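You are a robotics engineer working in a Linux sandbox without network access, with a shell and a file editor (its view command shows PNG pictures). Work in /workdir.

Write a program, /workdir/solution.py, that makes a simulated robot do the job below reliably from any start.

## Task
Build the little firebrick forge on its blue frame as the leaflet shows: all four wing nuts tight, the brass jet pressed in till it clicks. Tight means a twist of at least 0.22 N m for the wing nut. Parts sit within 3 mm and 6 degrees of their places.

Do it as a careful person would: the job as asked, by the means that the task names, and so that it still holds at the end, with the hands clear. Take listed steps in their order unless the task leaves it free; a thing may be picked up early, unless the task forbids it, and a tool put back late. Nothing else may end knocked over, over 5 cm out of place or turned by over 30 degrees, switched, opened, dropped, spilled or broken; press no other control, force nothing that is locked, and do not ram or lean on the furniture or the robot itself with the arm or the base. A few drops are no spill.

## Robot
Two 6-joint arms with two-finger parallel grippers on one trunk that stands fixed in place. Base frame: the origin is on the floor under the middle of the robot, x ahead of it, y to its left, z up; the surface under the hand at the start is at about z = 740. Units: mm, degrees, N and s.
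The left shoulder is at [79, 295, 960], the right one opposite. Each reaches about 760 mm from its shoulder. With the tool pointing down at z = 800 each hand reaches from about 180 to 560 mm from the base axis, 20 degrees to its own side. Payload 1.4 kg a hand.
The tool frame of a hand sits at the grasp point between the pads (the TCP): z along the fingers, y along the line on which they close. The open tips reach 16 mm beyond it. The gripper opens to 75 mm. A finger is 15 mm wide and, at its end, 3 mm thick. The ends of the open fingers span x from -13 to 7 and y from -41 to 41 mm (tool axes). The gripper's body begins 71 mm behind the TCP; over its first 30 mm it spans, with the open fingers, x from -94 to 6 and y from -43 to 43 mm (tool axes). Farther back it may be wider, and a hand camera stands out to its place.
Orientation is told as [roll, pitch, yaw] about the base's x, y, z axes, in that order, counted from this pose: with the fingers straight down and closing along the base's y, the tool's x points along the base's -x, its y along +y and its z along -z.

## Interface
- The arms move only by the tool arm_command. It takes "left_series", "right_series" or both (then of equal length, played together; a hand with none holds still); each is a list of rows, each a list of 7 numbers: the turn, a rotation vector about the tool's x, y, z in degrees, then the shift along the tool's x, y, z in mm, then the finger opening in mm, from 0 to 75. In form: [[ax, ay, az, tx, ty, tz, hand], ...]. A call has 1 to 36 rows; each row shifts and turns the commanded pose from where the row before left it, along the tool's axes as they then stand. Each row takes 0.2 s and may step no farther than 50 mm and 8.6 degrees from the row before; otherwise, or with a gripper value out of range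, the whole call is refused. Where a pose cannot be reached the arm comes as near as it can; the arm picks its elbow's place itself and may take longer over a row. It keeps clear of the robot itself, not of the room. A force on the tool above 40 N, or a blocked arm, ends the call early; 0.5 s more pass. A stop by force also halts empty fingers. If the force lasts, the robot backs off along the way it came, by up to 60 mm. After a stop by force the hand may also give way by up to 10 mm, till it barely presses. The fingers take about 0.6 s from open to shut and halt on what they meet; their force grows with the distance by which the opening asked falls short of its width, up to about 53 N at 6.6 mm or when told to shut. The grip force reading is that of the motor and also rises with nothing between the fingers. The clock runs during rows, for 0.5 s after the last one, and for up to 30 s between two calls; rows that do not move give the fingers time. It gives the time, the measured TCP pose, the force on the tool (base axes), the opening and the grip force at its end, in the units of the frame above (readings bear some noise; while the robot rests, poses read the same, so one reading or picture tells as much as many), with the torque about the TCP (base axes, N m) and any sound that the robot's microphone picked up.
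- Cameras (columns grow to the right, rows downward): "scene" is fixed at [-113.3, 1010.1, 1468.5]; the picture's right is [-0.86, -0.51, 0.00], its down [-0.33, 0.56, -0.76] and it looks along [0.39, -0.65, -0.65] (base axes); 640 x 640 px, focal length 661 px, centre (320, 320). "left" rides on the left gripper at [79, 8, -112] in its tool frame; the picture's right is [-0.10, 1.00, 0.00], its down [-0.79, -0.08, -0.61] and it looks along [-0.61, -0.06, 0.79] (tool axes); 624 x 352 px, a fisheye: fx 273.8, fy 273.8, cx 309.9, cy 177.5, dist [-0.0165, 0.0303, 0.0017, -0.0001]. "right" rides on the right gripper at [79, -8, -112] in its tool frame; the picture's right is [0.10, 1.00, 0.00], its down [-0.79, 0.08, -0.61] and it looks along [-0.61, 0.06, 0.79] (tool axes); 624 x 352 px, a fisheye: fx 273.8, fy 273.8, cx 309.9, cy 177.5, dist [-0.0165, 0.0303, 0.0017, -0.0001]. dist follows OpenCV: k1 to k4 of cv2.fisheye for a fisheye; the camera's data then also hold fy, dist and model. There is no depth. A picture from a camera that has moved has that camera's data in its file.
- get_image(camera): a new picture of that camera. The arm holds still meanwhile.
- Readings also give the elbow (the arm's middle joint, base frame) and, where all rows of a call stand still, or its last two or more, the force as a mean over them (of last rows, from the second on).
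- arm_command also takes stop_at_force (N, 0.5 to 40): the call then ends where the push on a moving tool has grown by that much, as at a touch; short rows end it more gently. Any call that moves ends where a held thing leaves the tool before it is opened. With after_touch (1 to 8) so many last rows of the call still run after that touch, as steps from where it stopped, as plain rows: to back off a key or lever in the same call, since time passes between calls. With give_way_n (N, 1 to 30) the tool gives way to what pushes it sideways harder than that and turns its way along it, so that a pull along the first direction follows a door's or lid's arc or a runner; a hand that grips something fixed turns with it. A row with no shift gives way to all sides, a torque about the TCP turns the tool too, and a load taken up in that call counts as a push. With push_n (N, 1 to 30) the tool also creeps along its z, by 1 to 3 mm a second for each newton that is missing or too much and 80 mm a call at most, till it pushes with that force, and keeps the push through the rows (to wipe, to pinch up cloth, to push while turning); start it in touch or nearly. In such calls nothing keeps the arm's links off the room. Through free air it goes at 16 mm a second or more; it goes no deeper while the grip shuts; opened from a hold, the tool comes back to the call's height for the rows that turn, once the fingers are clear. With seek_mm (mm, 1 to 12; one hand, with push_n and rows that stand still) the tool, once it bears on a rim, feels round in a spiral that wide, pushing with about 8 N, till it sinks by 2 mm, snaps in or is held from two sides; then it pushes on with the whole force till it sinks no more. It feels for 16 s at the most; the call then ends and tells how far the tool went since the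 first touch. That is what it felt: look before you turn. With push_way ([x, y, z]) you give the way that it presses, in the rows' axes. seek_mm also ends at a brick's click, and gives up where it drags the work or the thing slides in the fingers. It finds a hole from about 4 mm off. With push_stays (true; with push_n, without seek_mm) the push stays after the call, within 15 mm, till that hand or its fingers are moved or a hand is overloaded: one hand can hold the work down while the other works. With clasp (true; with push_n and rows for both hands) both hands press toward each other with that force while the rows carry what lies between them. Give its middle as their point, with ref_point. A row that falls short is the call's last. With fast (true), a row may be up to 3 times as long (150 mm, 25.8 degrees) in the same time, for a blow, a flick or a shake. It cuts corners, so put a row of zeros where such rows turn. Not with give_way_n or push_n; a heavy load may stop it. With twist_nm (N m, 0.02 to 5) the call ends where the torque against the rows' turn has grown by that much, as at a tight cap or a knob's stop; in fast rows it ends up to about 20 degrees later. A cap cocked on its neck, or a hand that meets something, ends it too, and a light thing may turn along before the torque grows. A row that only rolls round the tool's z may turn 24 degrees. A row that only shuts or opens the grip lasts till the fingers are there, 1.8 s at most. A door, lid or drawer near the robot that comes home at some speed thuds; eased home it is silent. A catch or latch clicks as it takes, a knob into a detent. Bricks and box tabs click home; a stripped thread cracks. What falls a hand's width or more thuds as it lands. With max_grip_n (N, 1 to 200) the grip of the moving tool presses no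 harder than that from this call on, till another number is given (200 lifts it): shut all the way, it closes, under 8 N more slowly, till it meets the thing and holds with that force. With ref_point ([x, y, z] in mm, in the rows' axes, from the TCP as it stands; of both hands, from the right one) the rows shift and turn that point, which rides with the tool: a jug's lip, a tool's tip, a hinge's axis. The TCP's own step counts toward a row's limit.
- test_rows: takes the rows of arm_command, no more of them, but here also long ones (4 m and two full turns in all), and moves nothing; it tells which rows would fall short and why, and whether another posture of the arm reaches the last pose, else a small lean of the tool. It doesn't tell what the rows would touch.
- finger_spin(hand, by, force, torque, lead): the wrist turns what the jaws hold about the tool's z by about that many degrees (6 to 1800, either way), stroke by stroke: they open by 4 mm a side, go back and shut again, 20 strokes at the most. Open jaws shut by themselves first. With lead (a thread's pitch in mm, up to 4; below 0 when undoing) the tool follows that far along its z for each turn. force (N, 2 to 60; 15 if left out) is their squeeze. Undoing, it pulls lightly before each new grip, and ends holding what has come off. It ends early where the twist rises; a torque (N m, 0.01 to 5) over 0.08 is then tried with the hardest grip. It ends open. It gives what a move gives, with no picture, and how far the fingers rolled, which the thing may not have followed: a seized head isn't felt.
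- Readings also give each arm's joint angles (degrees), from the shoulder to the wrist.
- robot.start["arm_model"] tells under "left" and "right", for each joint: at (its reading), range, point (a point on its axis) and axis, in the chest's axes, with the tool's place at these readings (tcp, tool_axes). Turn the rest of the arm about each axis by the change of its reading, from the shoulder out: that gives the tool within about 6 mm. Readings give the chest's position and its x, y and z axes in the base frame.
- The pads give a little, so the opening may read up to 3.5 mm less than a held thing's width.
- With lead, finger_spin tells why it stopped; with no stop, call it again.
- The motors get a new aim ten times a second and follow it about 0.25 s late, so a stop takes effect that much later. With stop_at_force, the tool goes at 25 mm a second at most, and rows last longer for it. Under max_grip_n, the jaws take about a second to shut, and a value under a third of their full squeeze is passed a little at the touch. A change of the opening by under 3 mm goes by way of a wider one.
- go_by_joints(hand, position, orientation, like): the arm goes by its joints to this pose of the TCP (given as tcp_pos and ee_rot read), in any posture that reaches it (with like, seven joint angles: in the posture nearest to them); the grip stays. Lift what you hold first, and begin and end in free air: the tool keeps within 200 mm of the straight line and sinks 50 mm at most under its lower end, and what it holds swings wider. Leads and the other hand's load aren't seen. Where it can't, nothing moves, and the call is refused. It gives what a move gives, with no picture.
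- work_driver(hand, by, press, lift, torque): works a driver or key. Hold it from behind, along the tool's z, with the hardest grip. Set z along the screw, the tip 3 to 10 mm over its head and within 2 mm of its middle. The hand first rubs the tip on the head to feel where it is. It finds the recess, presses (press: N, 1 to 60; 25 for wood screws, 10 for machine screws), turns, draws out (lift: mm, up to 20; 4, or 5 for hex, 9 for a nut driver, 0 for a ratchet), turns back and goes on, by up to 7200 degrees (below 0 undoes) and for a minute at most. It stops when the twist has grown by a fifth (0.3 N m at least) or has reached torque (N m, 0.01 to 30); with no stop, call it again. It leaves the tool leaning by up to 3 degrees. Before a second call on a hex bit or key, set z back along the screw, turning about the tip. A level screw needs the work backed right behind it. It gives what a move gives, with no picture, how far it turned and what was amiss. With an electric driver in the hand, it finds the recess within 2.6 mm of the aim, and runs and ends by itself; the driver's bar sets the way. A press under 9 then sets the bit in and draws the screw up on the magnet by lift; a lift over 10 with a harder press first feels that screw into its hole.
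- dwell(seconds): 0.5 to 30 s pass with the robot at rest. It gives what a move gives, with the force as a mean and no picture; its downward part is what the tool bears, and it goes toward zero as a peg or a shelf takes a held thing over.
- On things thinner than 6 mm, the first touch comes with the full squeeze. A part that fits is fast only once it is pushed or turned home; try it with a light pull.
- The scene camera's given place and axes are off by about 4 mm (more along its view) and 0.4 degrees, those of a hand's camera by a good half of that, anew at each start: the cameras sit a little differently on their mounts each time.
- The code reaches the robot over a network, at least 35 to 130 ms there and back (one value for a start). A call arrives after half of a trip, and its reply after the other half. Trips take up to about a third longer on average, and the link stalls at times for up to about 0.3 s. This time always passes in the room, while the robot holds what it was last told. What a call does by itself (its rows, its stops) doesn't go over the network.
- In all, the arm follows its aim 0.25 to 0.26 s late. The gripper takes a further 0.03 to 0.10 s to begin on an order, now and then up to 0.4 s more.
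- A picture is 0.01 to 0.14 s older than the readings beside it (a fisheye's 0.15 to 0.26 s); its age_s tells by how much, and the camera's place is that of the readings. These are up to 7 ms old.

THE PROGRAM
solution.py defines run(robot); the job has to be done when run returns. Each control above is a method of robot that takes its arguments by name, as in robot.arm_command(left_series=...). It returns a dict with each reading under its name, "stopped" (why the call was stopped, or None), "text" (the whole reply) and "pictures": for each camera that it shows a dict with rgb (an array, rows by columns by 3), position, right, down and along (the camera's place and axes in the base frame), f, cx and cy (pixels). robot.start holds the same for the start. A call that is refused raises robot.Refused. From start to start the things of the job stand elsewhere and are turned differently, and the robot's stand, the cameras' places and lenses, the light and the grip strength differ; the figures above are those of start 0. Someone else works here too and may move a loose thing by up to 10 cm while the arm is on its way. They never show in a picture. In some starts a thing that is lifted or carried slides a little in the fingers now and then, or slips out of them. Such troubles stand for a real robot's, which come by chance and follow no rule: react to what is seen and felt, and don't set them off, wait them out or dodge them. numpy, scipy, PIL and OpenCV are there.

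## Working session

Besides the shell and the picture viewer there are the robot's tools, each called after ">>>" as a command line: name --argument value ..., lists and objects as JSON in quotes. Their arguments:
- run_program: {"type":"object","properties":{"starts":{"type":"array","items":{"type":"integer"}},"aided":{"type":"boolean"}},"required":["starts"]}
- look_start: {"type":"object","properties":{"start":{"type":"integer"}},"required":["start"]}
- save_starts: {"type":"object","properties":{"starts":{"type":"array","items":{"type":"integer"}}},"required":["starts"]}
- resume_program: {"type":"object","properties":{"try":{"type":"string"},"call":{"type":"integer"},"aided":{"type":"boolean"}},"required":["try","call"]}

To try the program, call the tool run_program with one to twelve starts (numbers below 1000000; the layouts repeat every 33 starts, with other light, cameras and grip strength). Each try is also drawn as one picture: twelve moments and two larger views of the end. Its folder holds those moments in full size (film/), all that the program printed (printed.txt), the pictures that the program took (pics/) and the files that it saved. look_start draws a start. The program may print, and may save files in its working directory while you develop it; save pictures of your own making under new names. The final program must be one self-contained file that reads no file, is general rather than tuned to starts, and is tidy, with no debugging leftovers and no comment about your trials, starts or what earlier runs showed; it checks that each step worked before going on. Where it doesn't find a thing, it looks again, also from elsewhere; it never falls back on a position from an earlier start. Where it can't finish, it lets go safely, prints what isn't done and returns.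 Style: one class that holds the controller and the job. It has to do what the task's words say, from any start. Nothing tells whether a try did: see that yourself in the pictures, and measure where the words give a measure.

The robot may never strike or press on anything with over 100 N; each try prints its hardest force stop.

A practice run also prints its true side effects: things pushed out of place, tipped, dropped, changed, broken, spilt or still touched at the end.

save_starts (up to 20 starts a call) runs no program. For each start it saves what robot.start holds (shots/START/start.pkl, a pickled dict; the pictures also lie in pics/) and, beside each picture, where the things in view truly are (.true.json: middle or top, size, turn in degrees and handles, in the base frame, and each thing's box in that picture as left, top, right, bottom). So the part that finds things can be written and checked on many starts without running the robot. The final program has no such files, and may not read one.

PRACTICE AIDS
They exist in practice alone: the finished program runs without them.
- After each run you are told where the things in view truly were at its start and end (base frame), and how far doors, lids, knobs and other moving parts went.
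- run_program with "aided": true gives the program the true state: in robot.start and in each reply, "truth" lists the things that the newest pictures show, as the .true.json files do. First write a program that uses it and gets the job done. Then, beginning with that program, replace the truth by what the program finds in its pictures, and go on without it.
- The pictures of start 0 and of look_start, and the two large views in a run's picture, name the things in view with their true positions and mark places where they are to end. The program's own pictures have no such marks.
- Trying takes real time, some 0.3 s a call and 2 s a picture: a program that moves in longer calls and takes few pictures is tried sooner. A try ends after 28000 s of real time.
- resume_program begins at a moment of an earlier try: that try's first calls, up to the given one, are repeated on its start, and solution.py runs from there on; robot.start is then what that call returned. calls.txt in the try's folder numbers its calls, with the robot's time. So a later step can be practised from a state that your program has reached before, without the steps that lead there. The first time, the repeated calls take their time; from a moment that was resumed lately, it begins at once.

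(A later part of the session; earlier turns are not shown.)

View /workdir/tmp/m.png

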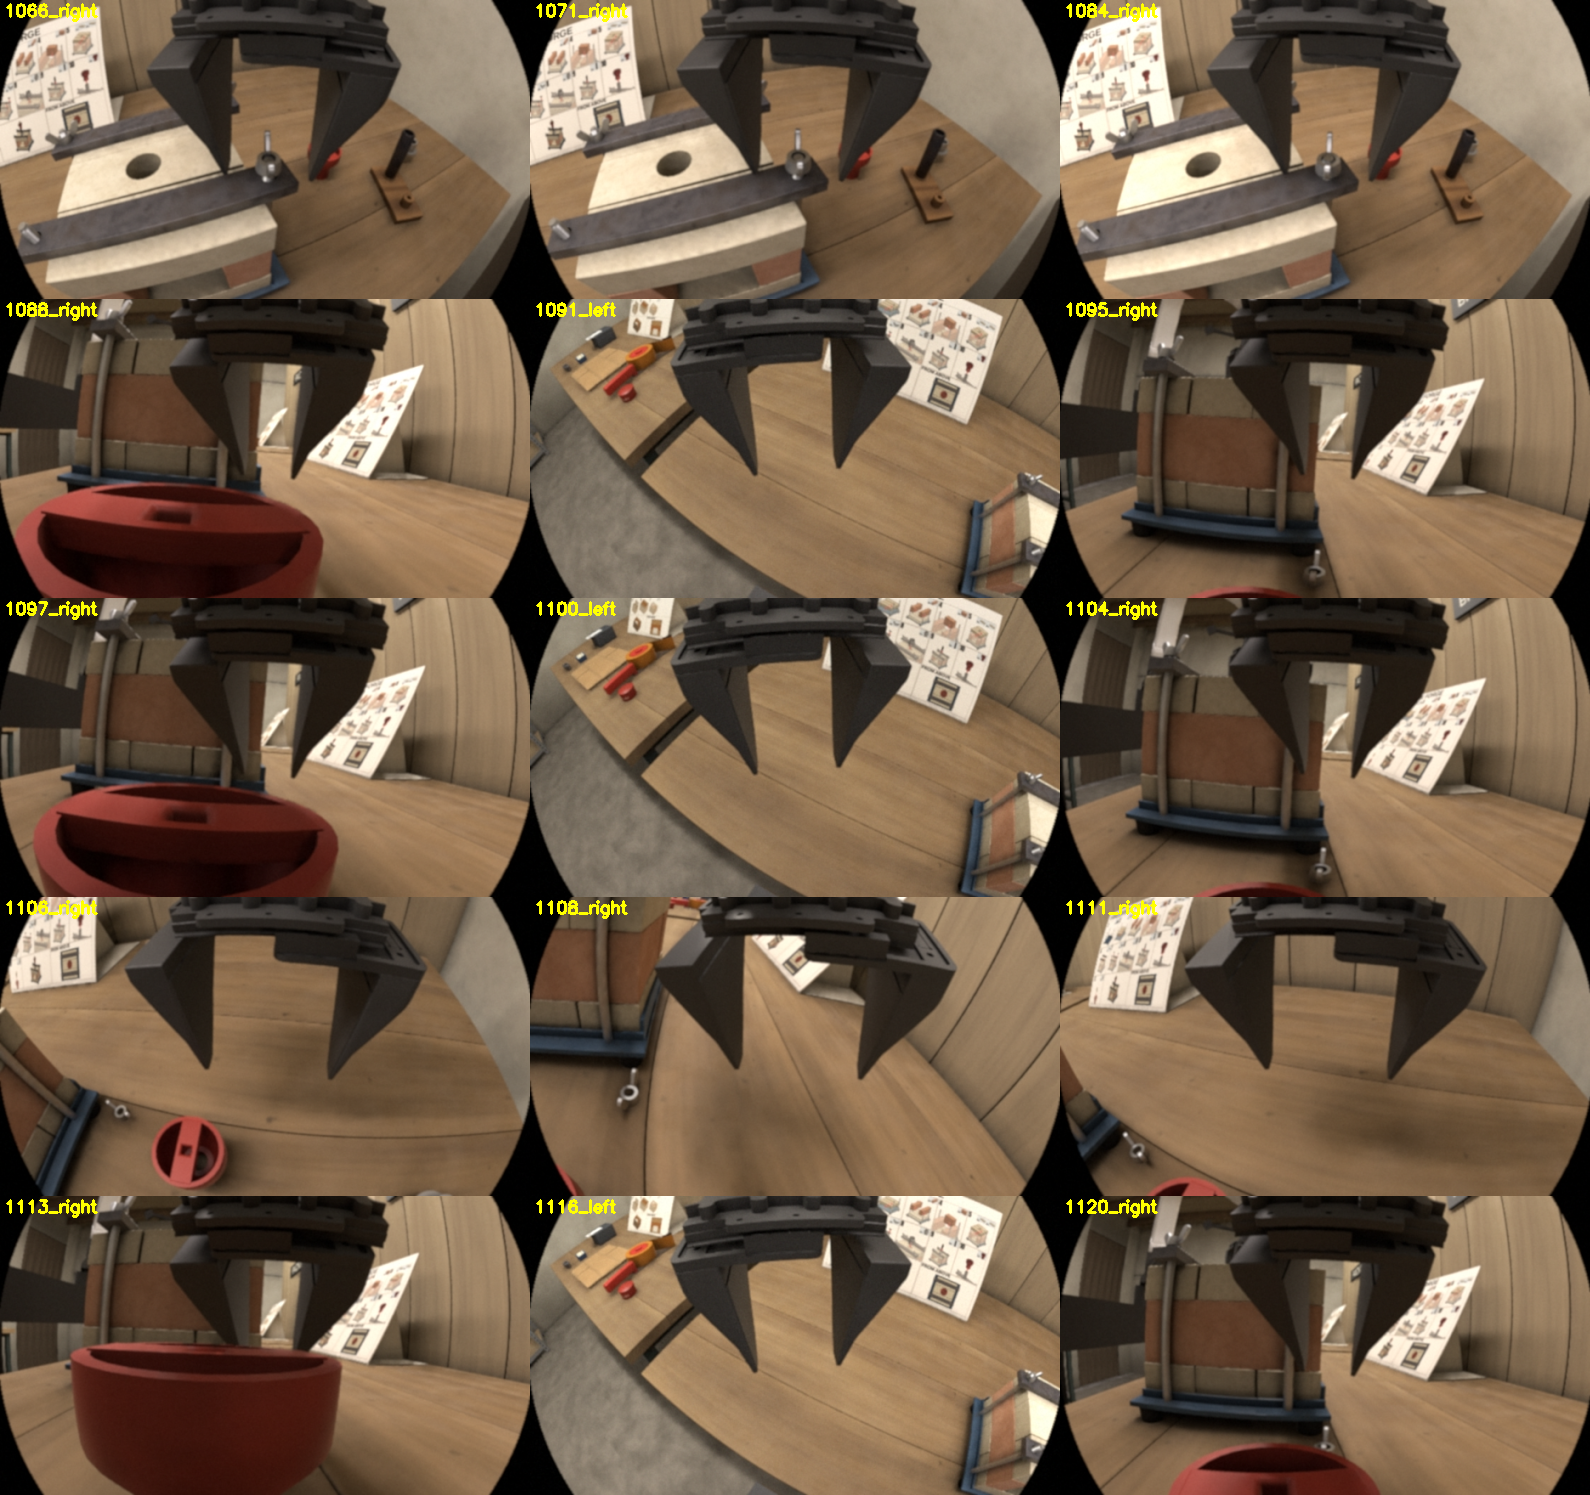

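View /workdir/tmp/m2.png

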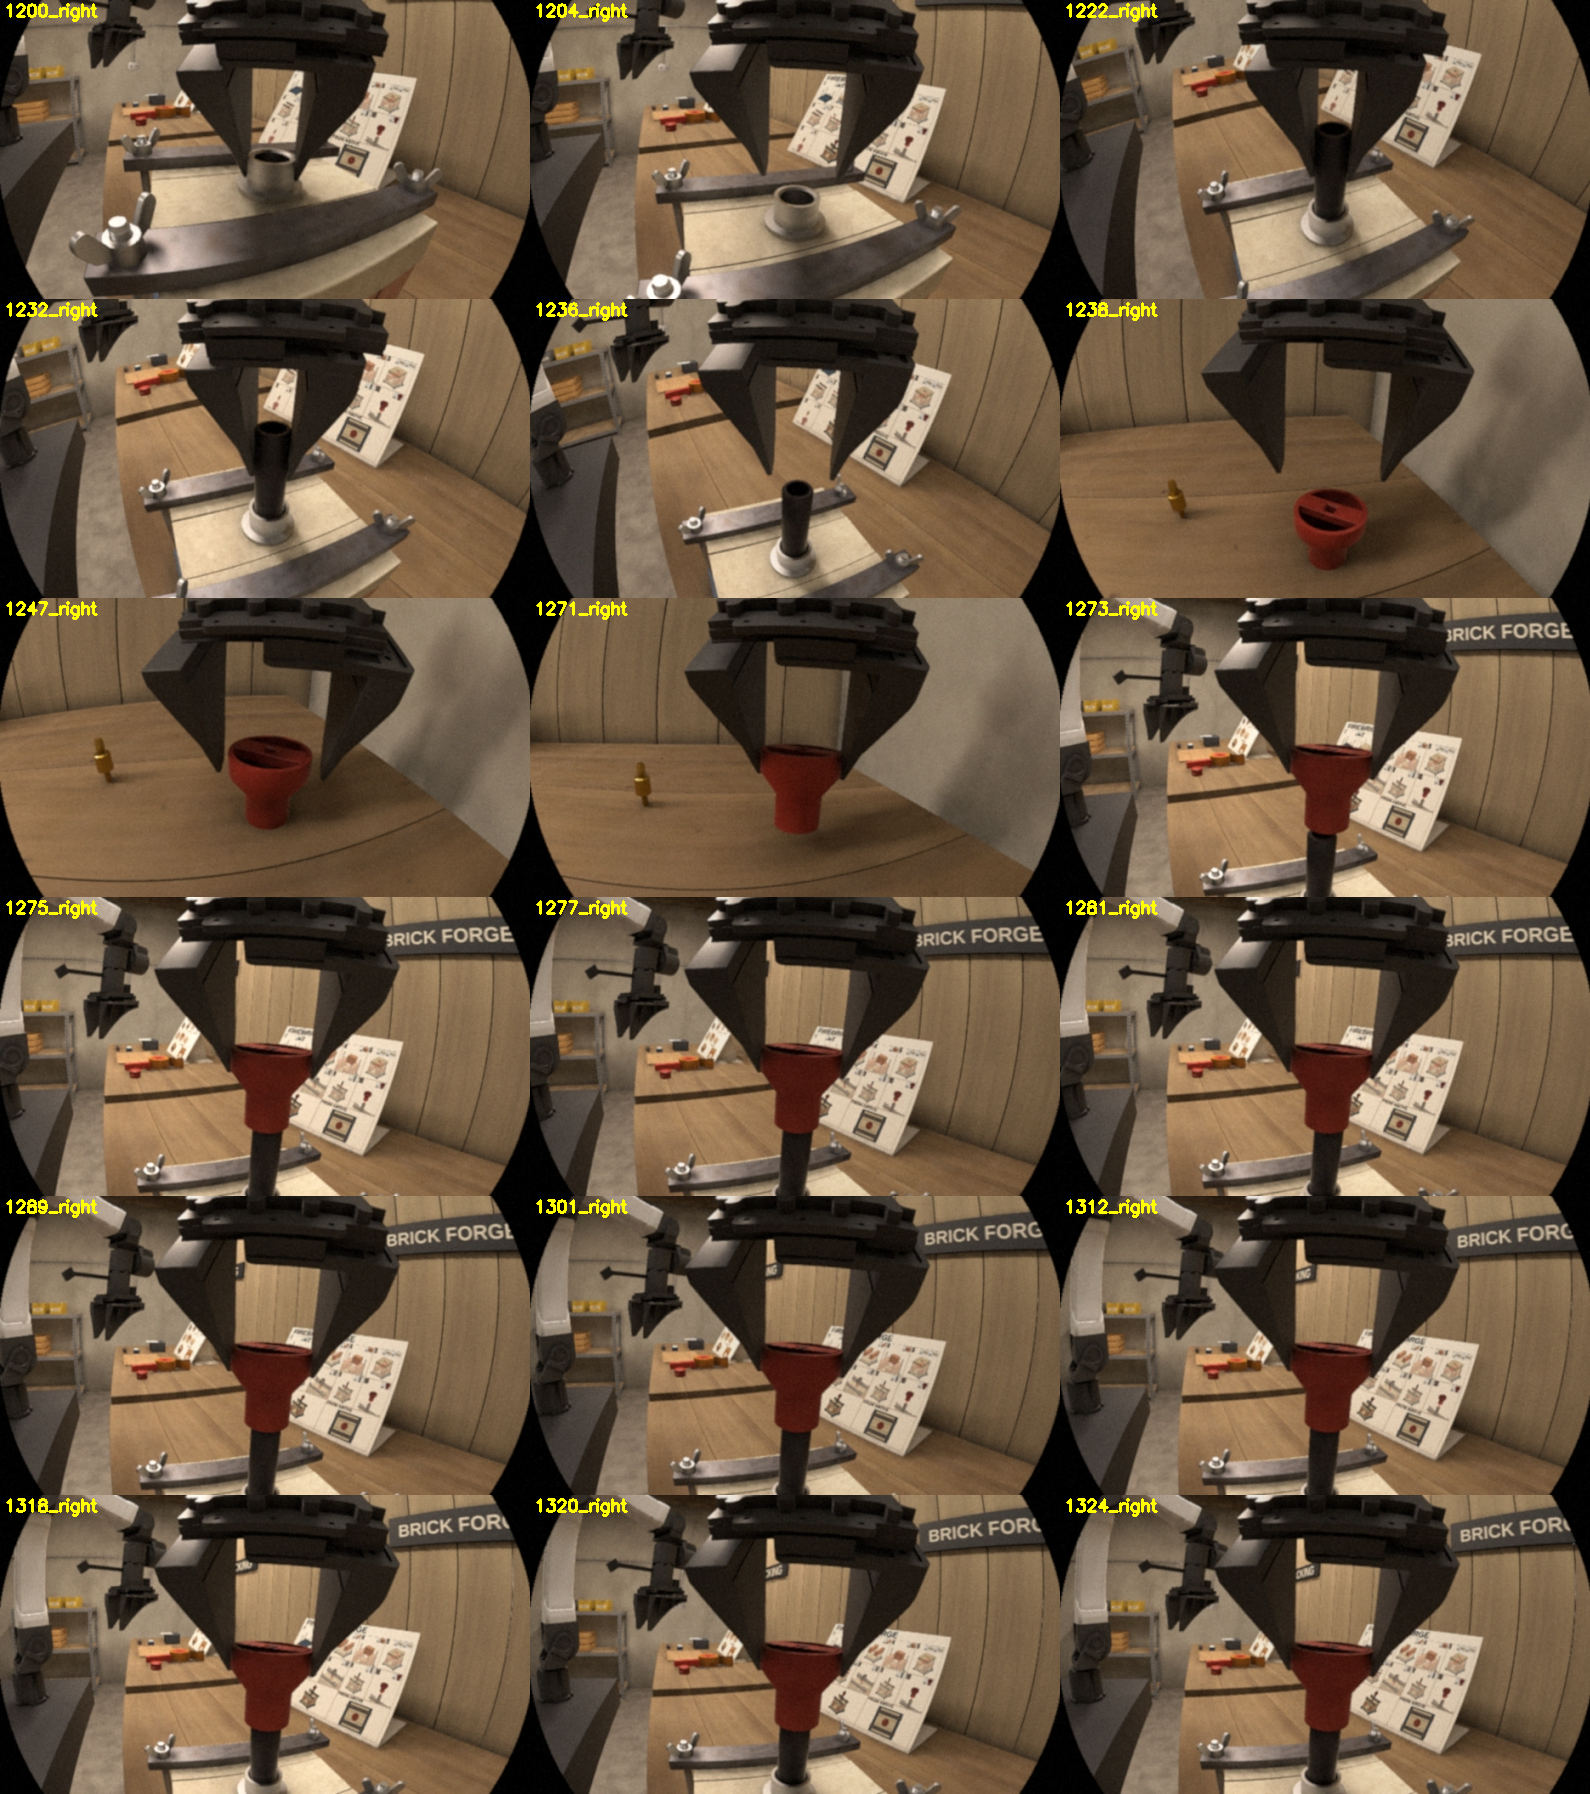

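```bash
cd /workdir && cat src/i_handle.py
```

```text
    # ------------------------------------------------------------ picking up and putting down

    def check_grip(self, arm):
        thing = arm.held
        if thing and arm.opening < thing.hold.least:
            arm.held = None
            self.attach(thing, None)
            self.lose(thing)
            raise Setback(f'the {thing.kind} is not in the hand')

    def check_place(self, arm, thing, pose):
        """Makes sure that a thing is at about this pose, unless the robot's trunk hides it."""
        seen = self.observe(arm, thing)
        in_view = pose[0, 3] > 240 or not self.whim and thing.fit and thing.fit.count > 40
        if in_view and not seen or norm((self.where(thing) - pose)[:3, 3]) > 10:
            thing.misses += 2
            if not seen:
                self.distrust(thing)
            raise Setback(f'the {thing.kind} is not where it was')

    def pick(self, arm, thing, tool, opening):
        """Takes a thing, with the hand at the tool pose, and lifts it."""
        hold = thing.hold = self.hold_for(thing)
        grasp = inverse(self.where(thing)) @ tool
        self.trace('PICK', thing.kind, arm.hand, tool[:3, 3], 'tilt %.0f' % (180 - lean(tool)), apply(grasp, FINGERTIP), self.posture(arm, tool)[0])
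        arm.grip = min(opening, 75)
        self.reach(arm, shift(*hold.rise * self.upward(thing)) @ tool)
        self.check_place(arm, thing, tool @ inverse(grasp))
        above = shift(*(hold.rise - 4) * self.upward(thing))
        self.settle(arm, above @ self.where(thing) @ grasp, 2.5, height=6, twist=3)
        self.glide(arm, shift(z=1) @ self.where(thing) @ grasp)
        if SHAPES[thing.kind].radius < 50 or thing.kind == 'bar':
            self.observe(arm, thing, NUDGE)
        if self.settle(arm, self.where(thing) @ grasp, 1 + SHAPES[thing.kind].radius / 50) > 7:
            self.distrust(thing)
            raise Setback(f'the hand does not get down to the {thing.kind}')
        if SHAPES[thing.kind].radius < 46:
            self.grip(arm, 0, max_grip_n=10)
        self.grip(arm, 0, max_grip_n=200)
        self.trace('  grip', arm.opening)
        if arm.opening > (40 if opening == HOLDS['nut'].wide else hold.most):
            self.distrust(thing)
            raise Setback(f'the fingers have caught the {thing.kind} badly')
        self.attach(thing, arm)
        arm.held = thing
        self.check_grip(arm)
        self.square_up(thing, arm.opening)
        self.lift(arm, hold.rise)
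        self.inspect(arm, SLIP / 4)

    def distrust(self, thing):
        """Doubts the place of a thing that a hand has fumbled; if that goes on, gives it up."""
        thing.doubt += SHOVE
        if self.whim and norm((self.where(thing) - self.where(self.frame))[:2, 3]) > 110:
            self.lose(thing)

    def square_up(self, thing, opening):
        """Allows for the closing fingers having centred a thing and turned it their way."""
        pose, pad = thing.pose, shift(*FINGERTIP)
        spin = np.cross(pose[:3, 2], pose[:3, 2] * (1, 0, 1))
        if thing.kind == 'nut':
            slant = wrap(np.degrees(np.arctan2(pose[1, 0], pose[1, 1])), 180)
            most = 2.4 * max(opening, 9) - 20 if opening < 34 else 90
            pose = pose @ turn('z', np.clip(slant, -most, most) - slant)
        elif SHAPES[thing.kind].period:
            across = pose[:3, np.abs(pose[1, :3]).argmax()]
            spin = np.arcsin(np.cross(across, EY)) * np.sign(across[1])
        pose = pad @ motion(np.r_[0, 0, 0, spin]) @ inverse(pad) @ pose
        thing.pose = shift(y=-apply(pose, SHAPES[thing.kind].centre)[1]) @ pose

    def inspect(self, arm, doubt=SLIP / 16):
        """Checks that the hand still holds its thing, and sees how."""
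        self.check_grip(arm)
        before = arm.held.pose  # dev
        self.observe(arm, arm.held, doubt)
        self.trace('  inhand', step_between(before, arm.held.pose) / (1, 1, 1, DEG, DEG, DEG))

    def aligned(self, thing, target):
        """The target pose, turned as the thing's symmetry allows to be nearest to the thing."""
        yaw = heading(inverse(target) @ self.where(thing))
        if thing.kind == 'nut' or not SHAPES[thing.kind].period:
            return target @ turn('z', yaw)
        return target @ turn('z', yaw - wrap(yaw, 180))

    def misfit(self, thing, target):
        """How far a thing is off the target, in mm and degrees, in the target's axes."""
        goal = self.aligned(thing, target)
        step = step_between(goal, self.where(thing)).reshape(2, 3) @ (inverse(target) @ goal)[:3, :3].T
        return step[0], step[1] / DEG

    def tool_for(self, arm, target, up=0.):
        return shift(z=up) @ self.aligned(arm.held, target) @ inverse(arm.held.pose)

    def landing(self, arm, target, way):
        """The best tool pose to put the held thing at the target by this way, or None."""
        tools = alike(arm.held.kind, target) @ inverse(arm.held.pose)
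        merit = self.merits(arm, tools, way, arm.opening + 4,
                            self.obstacles(arm, partner=False), -1.5, -1)
        return tools[merit.argmax()] if merit.max() > -np.inf else None

    def bring(self, arm, target, way):
        """Carries the held thing to the top of a way that leads down to the target."""
        tool = self.landing(arm, target, way)
        if tool is None:
            raise Setback(f'the {arm.held.kind} sits badly in the hand')
        self.trace('BRING', target[:3, 3], self.posture(arm, tool)[0])
        self.reach(arm, way[-1] @ tool)
        self.inspect(arm, SLIP / 4)

    def hover(self, arm, target, up, within, height=1.3):
        """Holds the thing that far above the target."""
        goal, form = self.tool_for(arm, target, up), SHAPES[arm.held.kind]
        if norm(step_between(arm.tool, goal) * (1, 1, 1, 100, 100, 100)) > 7:
            self.glide(arm, goal)
        self.settle(arm, goal, within, arm.held.pose[:3, 3], height, within / form.high[0] / DEG)

    def sink(self, arm, target, heights, force):
        """Takes the thing to these heights above the target in turn, and presses it down."""
        poses = [arm.tool] + [self.tool_for(arm, target, up) for up in heights]
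        rows = [row for start, goal in zip(poses, poses[1:])
                for row in self.straight_rows(arm, goal, 9., start=start)]
        press = self.thrust(arm, self.where(arm.held)[:3, 3], -force * EZ)
        self.play({arm: [*rows, rows[-1] + press / 2, rows[-1] + press]})
        self.inspect(arm)

    def release(self, arm, parent=None):
        """Lets the held thing go where it stands and draws the hand clear of it."""
        thing, hold, obstacles = arm.held, HOLDS[arm.held.kind], self.obstacles(arm)
        room = {slack: self.clearance(arm, hold.way @ arm.tool, arm.opening + slack, obstacles,
                                      far=4.).min() for slack in (4.5, 8, 12, 16)}
        slack = max(slack for slack in room if room[slack] > room[4.5] - .5)
        if slack < 8 or thing.kind not in BRICKS:
            self.relax(arm)
        self.attach(thing, parent)
        arm.held = None
        self.grip(arm, arm.opening + slack)
        if abs(arm.tool[2, 1]) > .5:
            self.lift(arm, 30, 6., -arm.tool[:3, 2])
        self.lift(arm, hold.rise, 10.)
        thing.doubt = spread(1.5, 1, 1.5, 1.5)
        self.trace('  released', arm.opening)

    def set_down(self, arm, spot):
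        thing = arm.held
        self.bring(arm, spot, course(25 * EZ))
        self.hover(arm, spot, 4, 3, 2.5)
        self.sink(arm, spot, [-1.5], 1.5)
        self.release(arm)
        self.observe(arm)
        self.level(thing, TABLE_Z)
        if lean(spot) > 1 or thing.fit and thing.fit.met < .6:
            self.lose(thing)
            self.search(thing.kind)

    def put_aside(self, arm, *chosen, reserved=()):
        """Sets the held thing down at the chosen spot, or else at a free one, upright if it can."""
        thing = arm.held
        hanging = [resting(thing.kind, turn('y', -tilt) @ DOWN @ thing.pose) for tilt in (15, 45)]
        free = (self.free_spots(thing, stance, [arm], reserved)
                for stance in (np.eye(4), *hanging, shift(z=12) @ hanging[0]))
        for spot in itertools.chain(chosen, *(itertools.islice(spots, 150) for spots in free)):
            if self.landing(arm, spot, course(25 * EZ)) is not None:
                return self.set_down(arm, spot)
        raise Setback(f'no room to put the {thing.kind} down')

    def let_down(self, arm):
        """Lowers the held thing onto whatever is under it, and lets it go."""
        poses, load = shift(z=-np.arange(0, 400, 3)) @ arm.tool, (SHAPES[arm.held.kind], arm.held.pose)
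        room = self.clearance(arm, poses, arm.opening, self.obstacles(arm), load)
        self.glide(arm, poses[((room < 0) | (self.posture(arm, poses)[1] < 0))[1:].argmax()])
        self.release(arm)

    def empty_hands(self):
        for arm in self.arms:
            if arm.held:
                self.put_aside(arm)

    def level(self, thing, z):
        """Takes in that a thing stands flat at this height, unless it is seen not to."""
        pose = self.where(thing)
        if lean(pose) < 6 and abs(pose[2, 3] - z) < 4.5:
            step = step_between(pose, shift(*pose[:2, 3], z) @ turn('z', heading(pose)))
            information = np.diag([0, 0, 25, 1e6, 1e6, 0])
            self.unsettle(thing, spread(.1 + abs(step[2]), 3, 3, lean(pose) / 2))
            self.learn(self.gain(thing), information, information @ step)
            self.sight(self.views[-1], thing)

    def rake(self, thing, stroke):
        """Pushes a part along by that stroke with the shut fingers. Tells whether it could."""
        form, pose, ahead = SHAPES[thing.kind], self.where(thing), unit(stroke)
        points, across, plans = apply(pose, form.hull), np.cross(EZ, ahead), []
        side, cant, yaw, tilt = np.mgrid[-.18:.19:.09, -40:42:4, 0:360:45, -48:49:12].reshape(4, -1)
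        middle = apply(pose, form.centre) + (3.5 - np.ptp(points[:, 2]) / 4) * EZ
        tips = (middle + np.outer(side * np.ptp(points @ across), across)
                - np.arange(form.radius + 14, 0, -1)[:, None, None] * ahead)
        tips = tips[(distance(form.solids, apply(inverse(pose), tips)) < 12).argmax(0), range(len(side))]
        starts, ends = (shift(*(tips + part * stroke).T) @ turn('z', np.arctan2(*ahead[1::-1]) / DEG)
                        @ turn('y', cant * (1 - .4 * part)) @ turn('x', tilt) @ turn('z', yaw)
                        @ DOWN @ shift(*-FINGERTIP) for part in (0, 1))
        up = (points[:, 2].max() - middle[2] + 12) * EZ
        way = course(up, up + 24 * (ahead + EZ))
        for arm in self.arms:
            others = self.obstacles(arm, [thing], False)
            merit = (self.merits(arm, starts, way, 0, [*others, (form, pose)]) - np.abs(cant) / 8
                     + self.merits(arm, ends, course(up), 0, others) - 25 * np.abs(side))
            plans.append((merit.max(), arm, starts[merit.argmax()], ends[merit.argmax()]))
        merit, arm, tool, end = max(plans, key=lambda plan: plan[0])
        self.trace('RAKE', thing.kind, pose[:2, 3], stroke, arm.hand, merit, 'tilt %.0f' % (180 - lean(tool)), self.posture(arm, tool)[0])
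        if merit == -np.inf:
            return False
        arm.grip = 0
        self.reach(arm, way[-1] @ tool)
        self.check_place(arm, thing, pose)
        self.glide(arm, shift(*up) @ tool)
        self.glide(arm, tool)
        self.settle(arm, tool, 3)
        rows = self.straight_rows(arm, end, 7.)
        push = self.thrust(arm, apply(tool, FINGERTIP), form.weight * (.8 * ahead - .4 * EZ))
        self.play({arm: rows + push})
        drawn = max((apply(arm.tool, FINGERTIP) - apply(tool, FINGERTIP)) @ ahead - 6, 0)
        self.put(thing, shift(*drawn * ahead) @ pose, 2 * SHOVE)
        self.lift(arm, 30)
        self.trace('  raked', drawn)
        self.check_place(arm, thing, self.where(thing))
        self.trace('  now', self.where(thing)[:2, 3])
        return True

    def draw_off_trunk(self, bar, reserved):
        """Rakes a bar that lies close along the trunk away from it."""
        pose = self.where(bar)
        room = [(SHAPES['bar'], shift(x - pose[0, 3]) @ pose) for x in (224, 244, 264)]
        for other in self.touching(room, bar):
            if self.where(other)[0, 3] > pose[0, 3]:
                self.park(other, [*room, *reserved], alone=True)
        self.rake(bar, (244 - pose[0, 3]) * EX)

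    def dislodge(self, thing):
        """Rakes a part that has fallen where it cannot be gripped into the open, if it can."""
        self.attach(thing, None)
        form, pose, frame = SHAPES[thing.kind], thing.pose, self.where(self.frame)
        bay = np.array([400, 280 * np.sign(pose[1, 3] - frame[1, 3])])
        strokes = [length * (frame @ turn('z', yaw))[:3, 0] * (1, 1, 0)
                   for length in (45, 85, 130) for yaw in np.arange(0, 360, 22.5)]
        others = self.obstacles(self.arms[0], [thing], False)[2:]
        for stroke in sorted(strokes, key=lambda s: 1.2 * norm(s) + norm(pose[:2, 3] + s[:2] - bay)):
            path = shift(*np.outer(stroke, np.linspace(0, 1, 7))) @ pose
            room = np.min([gaps(form, path, *other, 3.) for other in others], 0)
            thing.pose = path[-1]
            free = (room.min() > min(room[0], 0) - 3 and self.table_margin(path[-1, :3, 3]) > 40
                    and self.graspable(thing))
            thing.pose = pose
            if free and self.rake(thing, stroke):
                return True
        return False

    def park(self, thing, reserved=(), wanted=None, alone=False):
        """Moves a thing to a free spot, if it can; wanted tells each arm's holds to be allowed.

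        A fallen thing is turned toward upright on the way. Unless it is to be moved alone, what
        keeps the hands off it is moved first.
        """
        if self.by_the_trunk(thing):
            self.draw_off_trunk(thing, reserved)
        hold, usual = self.hold_for(thing), HOLDS[thing.kind]
        wanted = wanted or dict.fromkeys(self.arms, (usual.merits > -2) | (hold is not usual))
        forge = [(FORGE, pose) for form, pose in reserved if form is SITE][-1:]
        searches = [(self.pickups, hold.width + 14), (self.askew, hold.wide)][:1 + (hold is usual)]
        for stance, (search, opening) in itertools.product(hold.goals, searches):
            found = {arm: search(arm, thing) for arm in self.arms}
            for arm in sorted(self.arms, key=lambda arm: -(found[arm][0] + hold.merits).max()):
                merit, tools = found[arm]
                merit[merit < (-30 if alone else -999)] = -np.inf
                taker = arm if wanted[arm].any() else self.other(arm)
                for spot in itertools.islice(self.free_spots(thing, stance, {arm, taker}, reserved),
                                             (24 if hold is usual else 60) * int(merit.max() > -np.inf)):
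                    total = merit + hold.merits + self.options(
                        arm, hold, spot @ hold.headings, hold.way, 14 if hold is usual else 6,
                        [thing], merit > -np.inf)[0]
                    if total.max() == -np.inf:
                        continue
                    after = spot if thing.kind == 'jet' else spot @ inverse(stance)
                    if (self.rightable(arm, thing, spot) if stance is hold.goals[-1] is not hold.goals[0]
                            else self.options(taker, usual, after @ usual.headings, usual.way, 20,
                                              [thing], wanted[taker], forge)[0].max() > -np.inf):
                        self.trace('PARK', thing.kind, spot[:2, 3], total.max(), lean(self.where(thing)), '->', lean(spot))
                        self.pick(arm, thing, tools[total.argmax()], opening)
                        self.put_aside(arm, spot, reserved=reserved)
                        return True
        return not alone and self.free_up(thing, reserved) and self.park(thing, reserved, wanted, True)

    def free_up(self, thing, reserved):
        """Parks what is in the way of the best hold on a thing. Tells whether anything was moved."""
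        hold, movable = self.hold_for(thing), set(self.loose()) - set(self.of_kind('pipe'))
        plans = [((merit + hold.merits).max(), arm, tools[(merit + hold.merits).argmax()])
                 for arm in self.arms for merit, tools in (self.pickups(arm, thing, but=movable),
                                                           self.askew(arm, thing, movable))]
        merit, arm, tool = max(plans, key=lambda plan: plan[0])
        return merit > -np.inf and self.clear(hold.way @ tool, hold.wide, thing, reserved)

    def clear(self, tools, opening, but, reserved=()):
        """Parks what a hand would touch at these poses. Tells whether anything was moved."""
        room = [body for tool in tools
                for body in [*self.hand_bodies(tool, opening), (CAMERA_ARM, tool)]]
        return any([self.park(other, [*room, *reserved], alone=True)
                    for other in self.touching(room, but) if other.kind != 'pipe'])

    def loose(self, *kinds):
        """The parts, of these kinds or of all, that are not built in."""
        return [thing for thing in self.of_kind(*kinds or HOLDS) if thing not in self.built]

    def plan_fetch(self, kind, target, way, but=()):
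        """The best merit, arm, part and tool pose for a place, and the holds that suit the place."""
        hold, plans, wanted = HOLDS[kind], [(-np.inf, None, None, None)], {}
        astray = [part for part in self.loose(kind) if norm((self.where(part) - target)[:3, 3]) < 40]
        for arm in self.arms:
            there = hold.merits + self.options(arm, hold, alike(kind, target), way, 4,
                                               [*but, *astray])[0]
            if kind == 'nut' and self.whim < 2:     # seen from the side, its distance is in doubt
                there[hold.tilts > 40] = -np.inf
            wanted[arm] = there > -np.inf
            for thing in astray or self.loose(kind):
                if self.hold_for(thing) is hold or kind == 'jet':
                    merit, tools = self.pickups(arm, thing, wanted[arm], but, hold=hold)
                    merit += there + self.whim * self.dice.normal(size=len(merit))
                    plans.append((merit.max(), arm, thing, tools[merit.argmax()]))
        return *max(plans, key=lambda plan: plan[0]), wanted

    def make_way(self, kind, target, way, wanted):
        """Moves a part that cannot be fetched as it lies, or else what hinders the hand at its place."""
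        parts = sorted(self.loose(kind), key=lambda thing: self.where(thing)[0, 3])
        if np.any([*wanted.values()]) and any(self.park(part, wanted=wanted) for part in parts):
            return True
        hold = HOLDS[kind]
        merit, _, part, tool, _ = self.plan_fetch(kind, target, way, self.loose())
        if merit > -np.inf:
            there = way[:, None] @ alike(kind, target) @ inverse(self.where(part)) @ tool
            if self.clear([*hold.way @ tool, *there.reshape(-1, 4, 4)], hold.width + 14, part):
                return True
        return any(self.dislodge(part) for part in parts)

    def fetch(self, kind, target, way):
        """Gets a loose part of this kind into a hand that can put it at the target."""
        for arm in self.arms:
            if arm.held and arm.held.kind == kind:
                return arm
        self.empty_hands()
        room = [(SHAPES[kind], pose) for pose in way @ target]
        for other in self.touching(room, margin=12):
            if other.kind not in (kind, 'pipe') and self.top(other) > target[2, 3]:
                self.park(other, room)
        for _ in range(7):
            merit, arm, thing, tool, wanted = self.plan_fetch(kind, target, way)
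            self.trace('FETCH', kind, merit, [int(wanted[arm].sum()) for arm in self.arms])
            if merit > -np.inf:
                self.pick(arm, thing, tool, HOLDS[kind].width + 14)
                return arm
            if not self.make_way(kind, target, way, wanted):
                break
        raise Setback(f'no way to bring a {kind} to its place')
```

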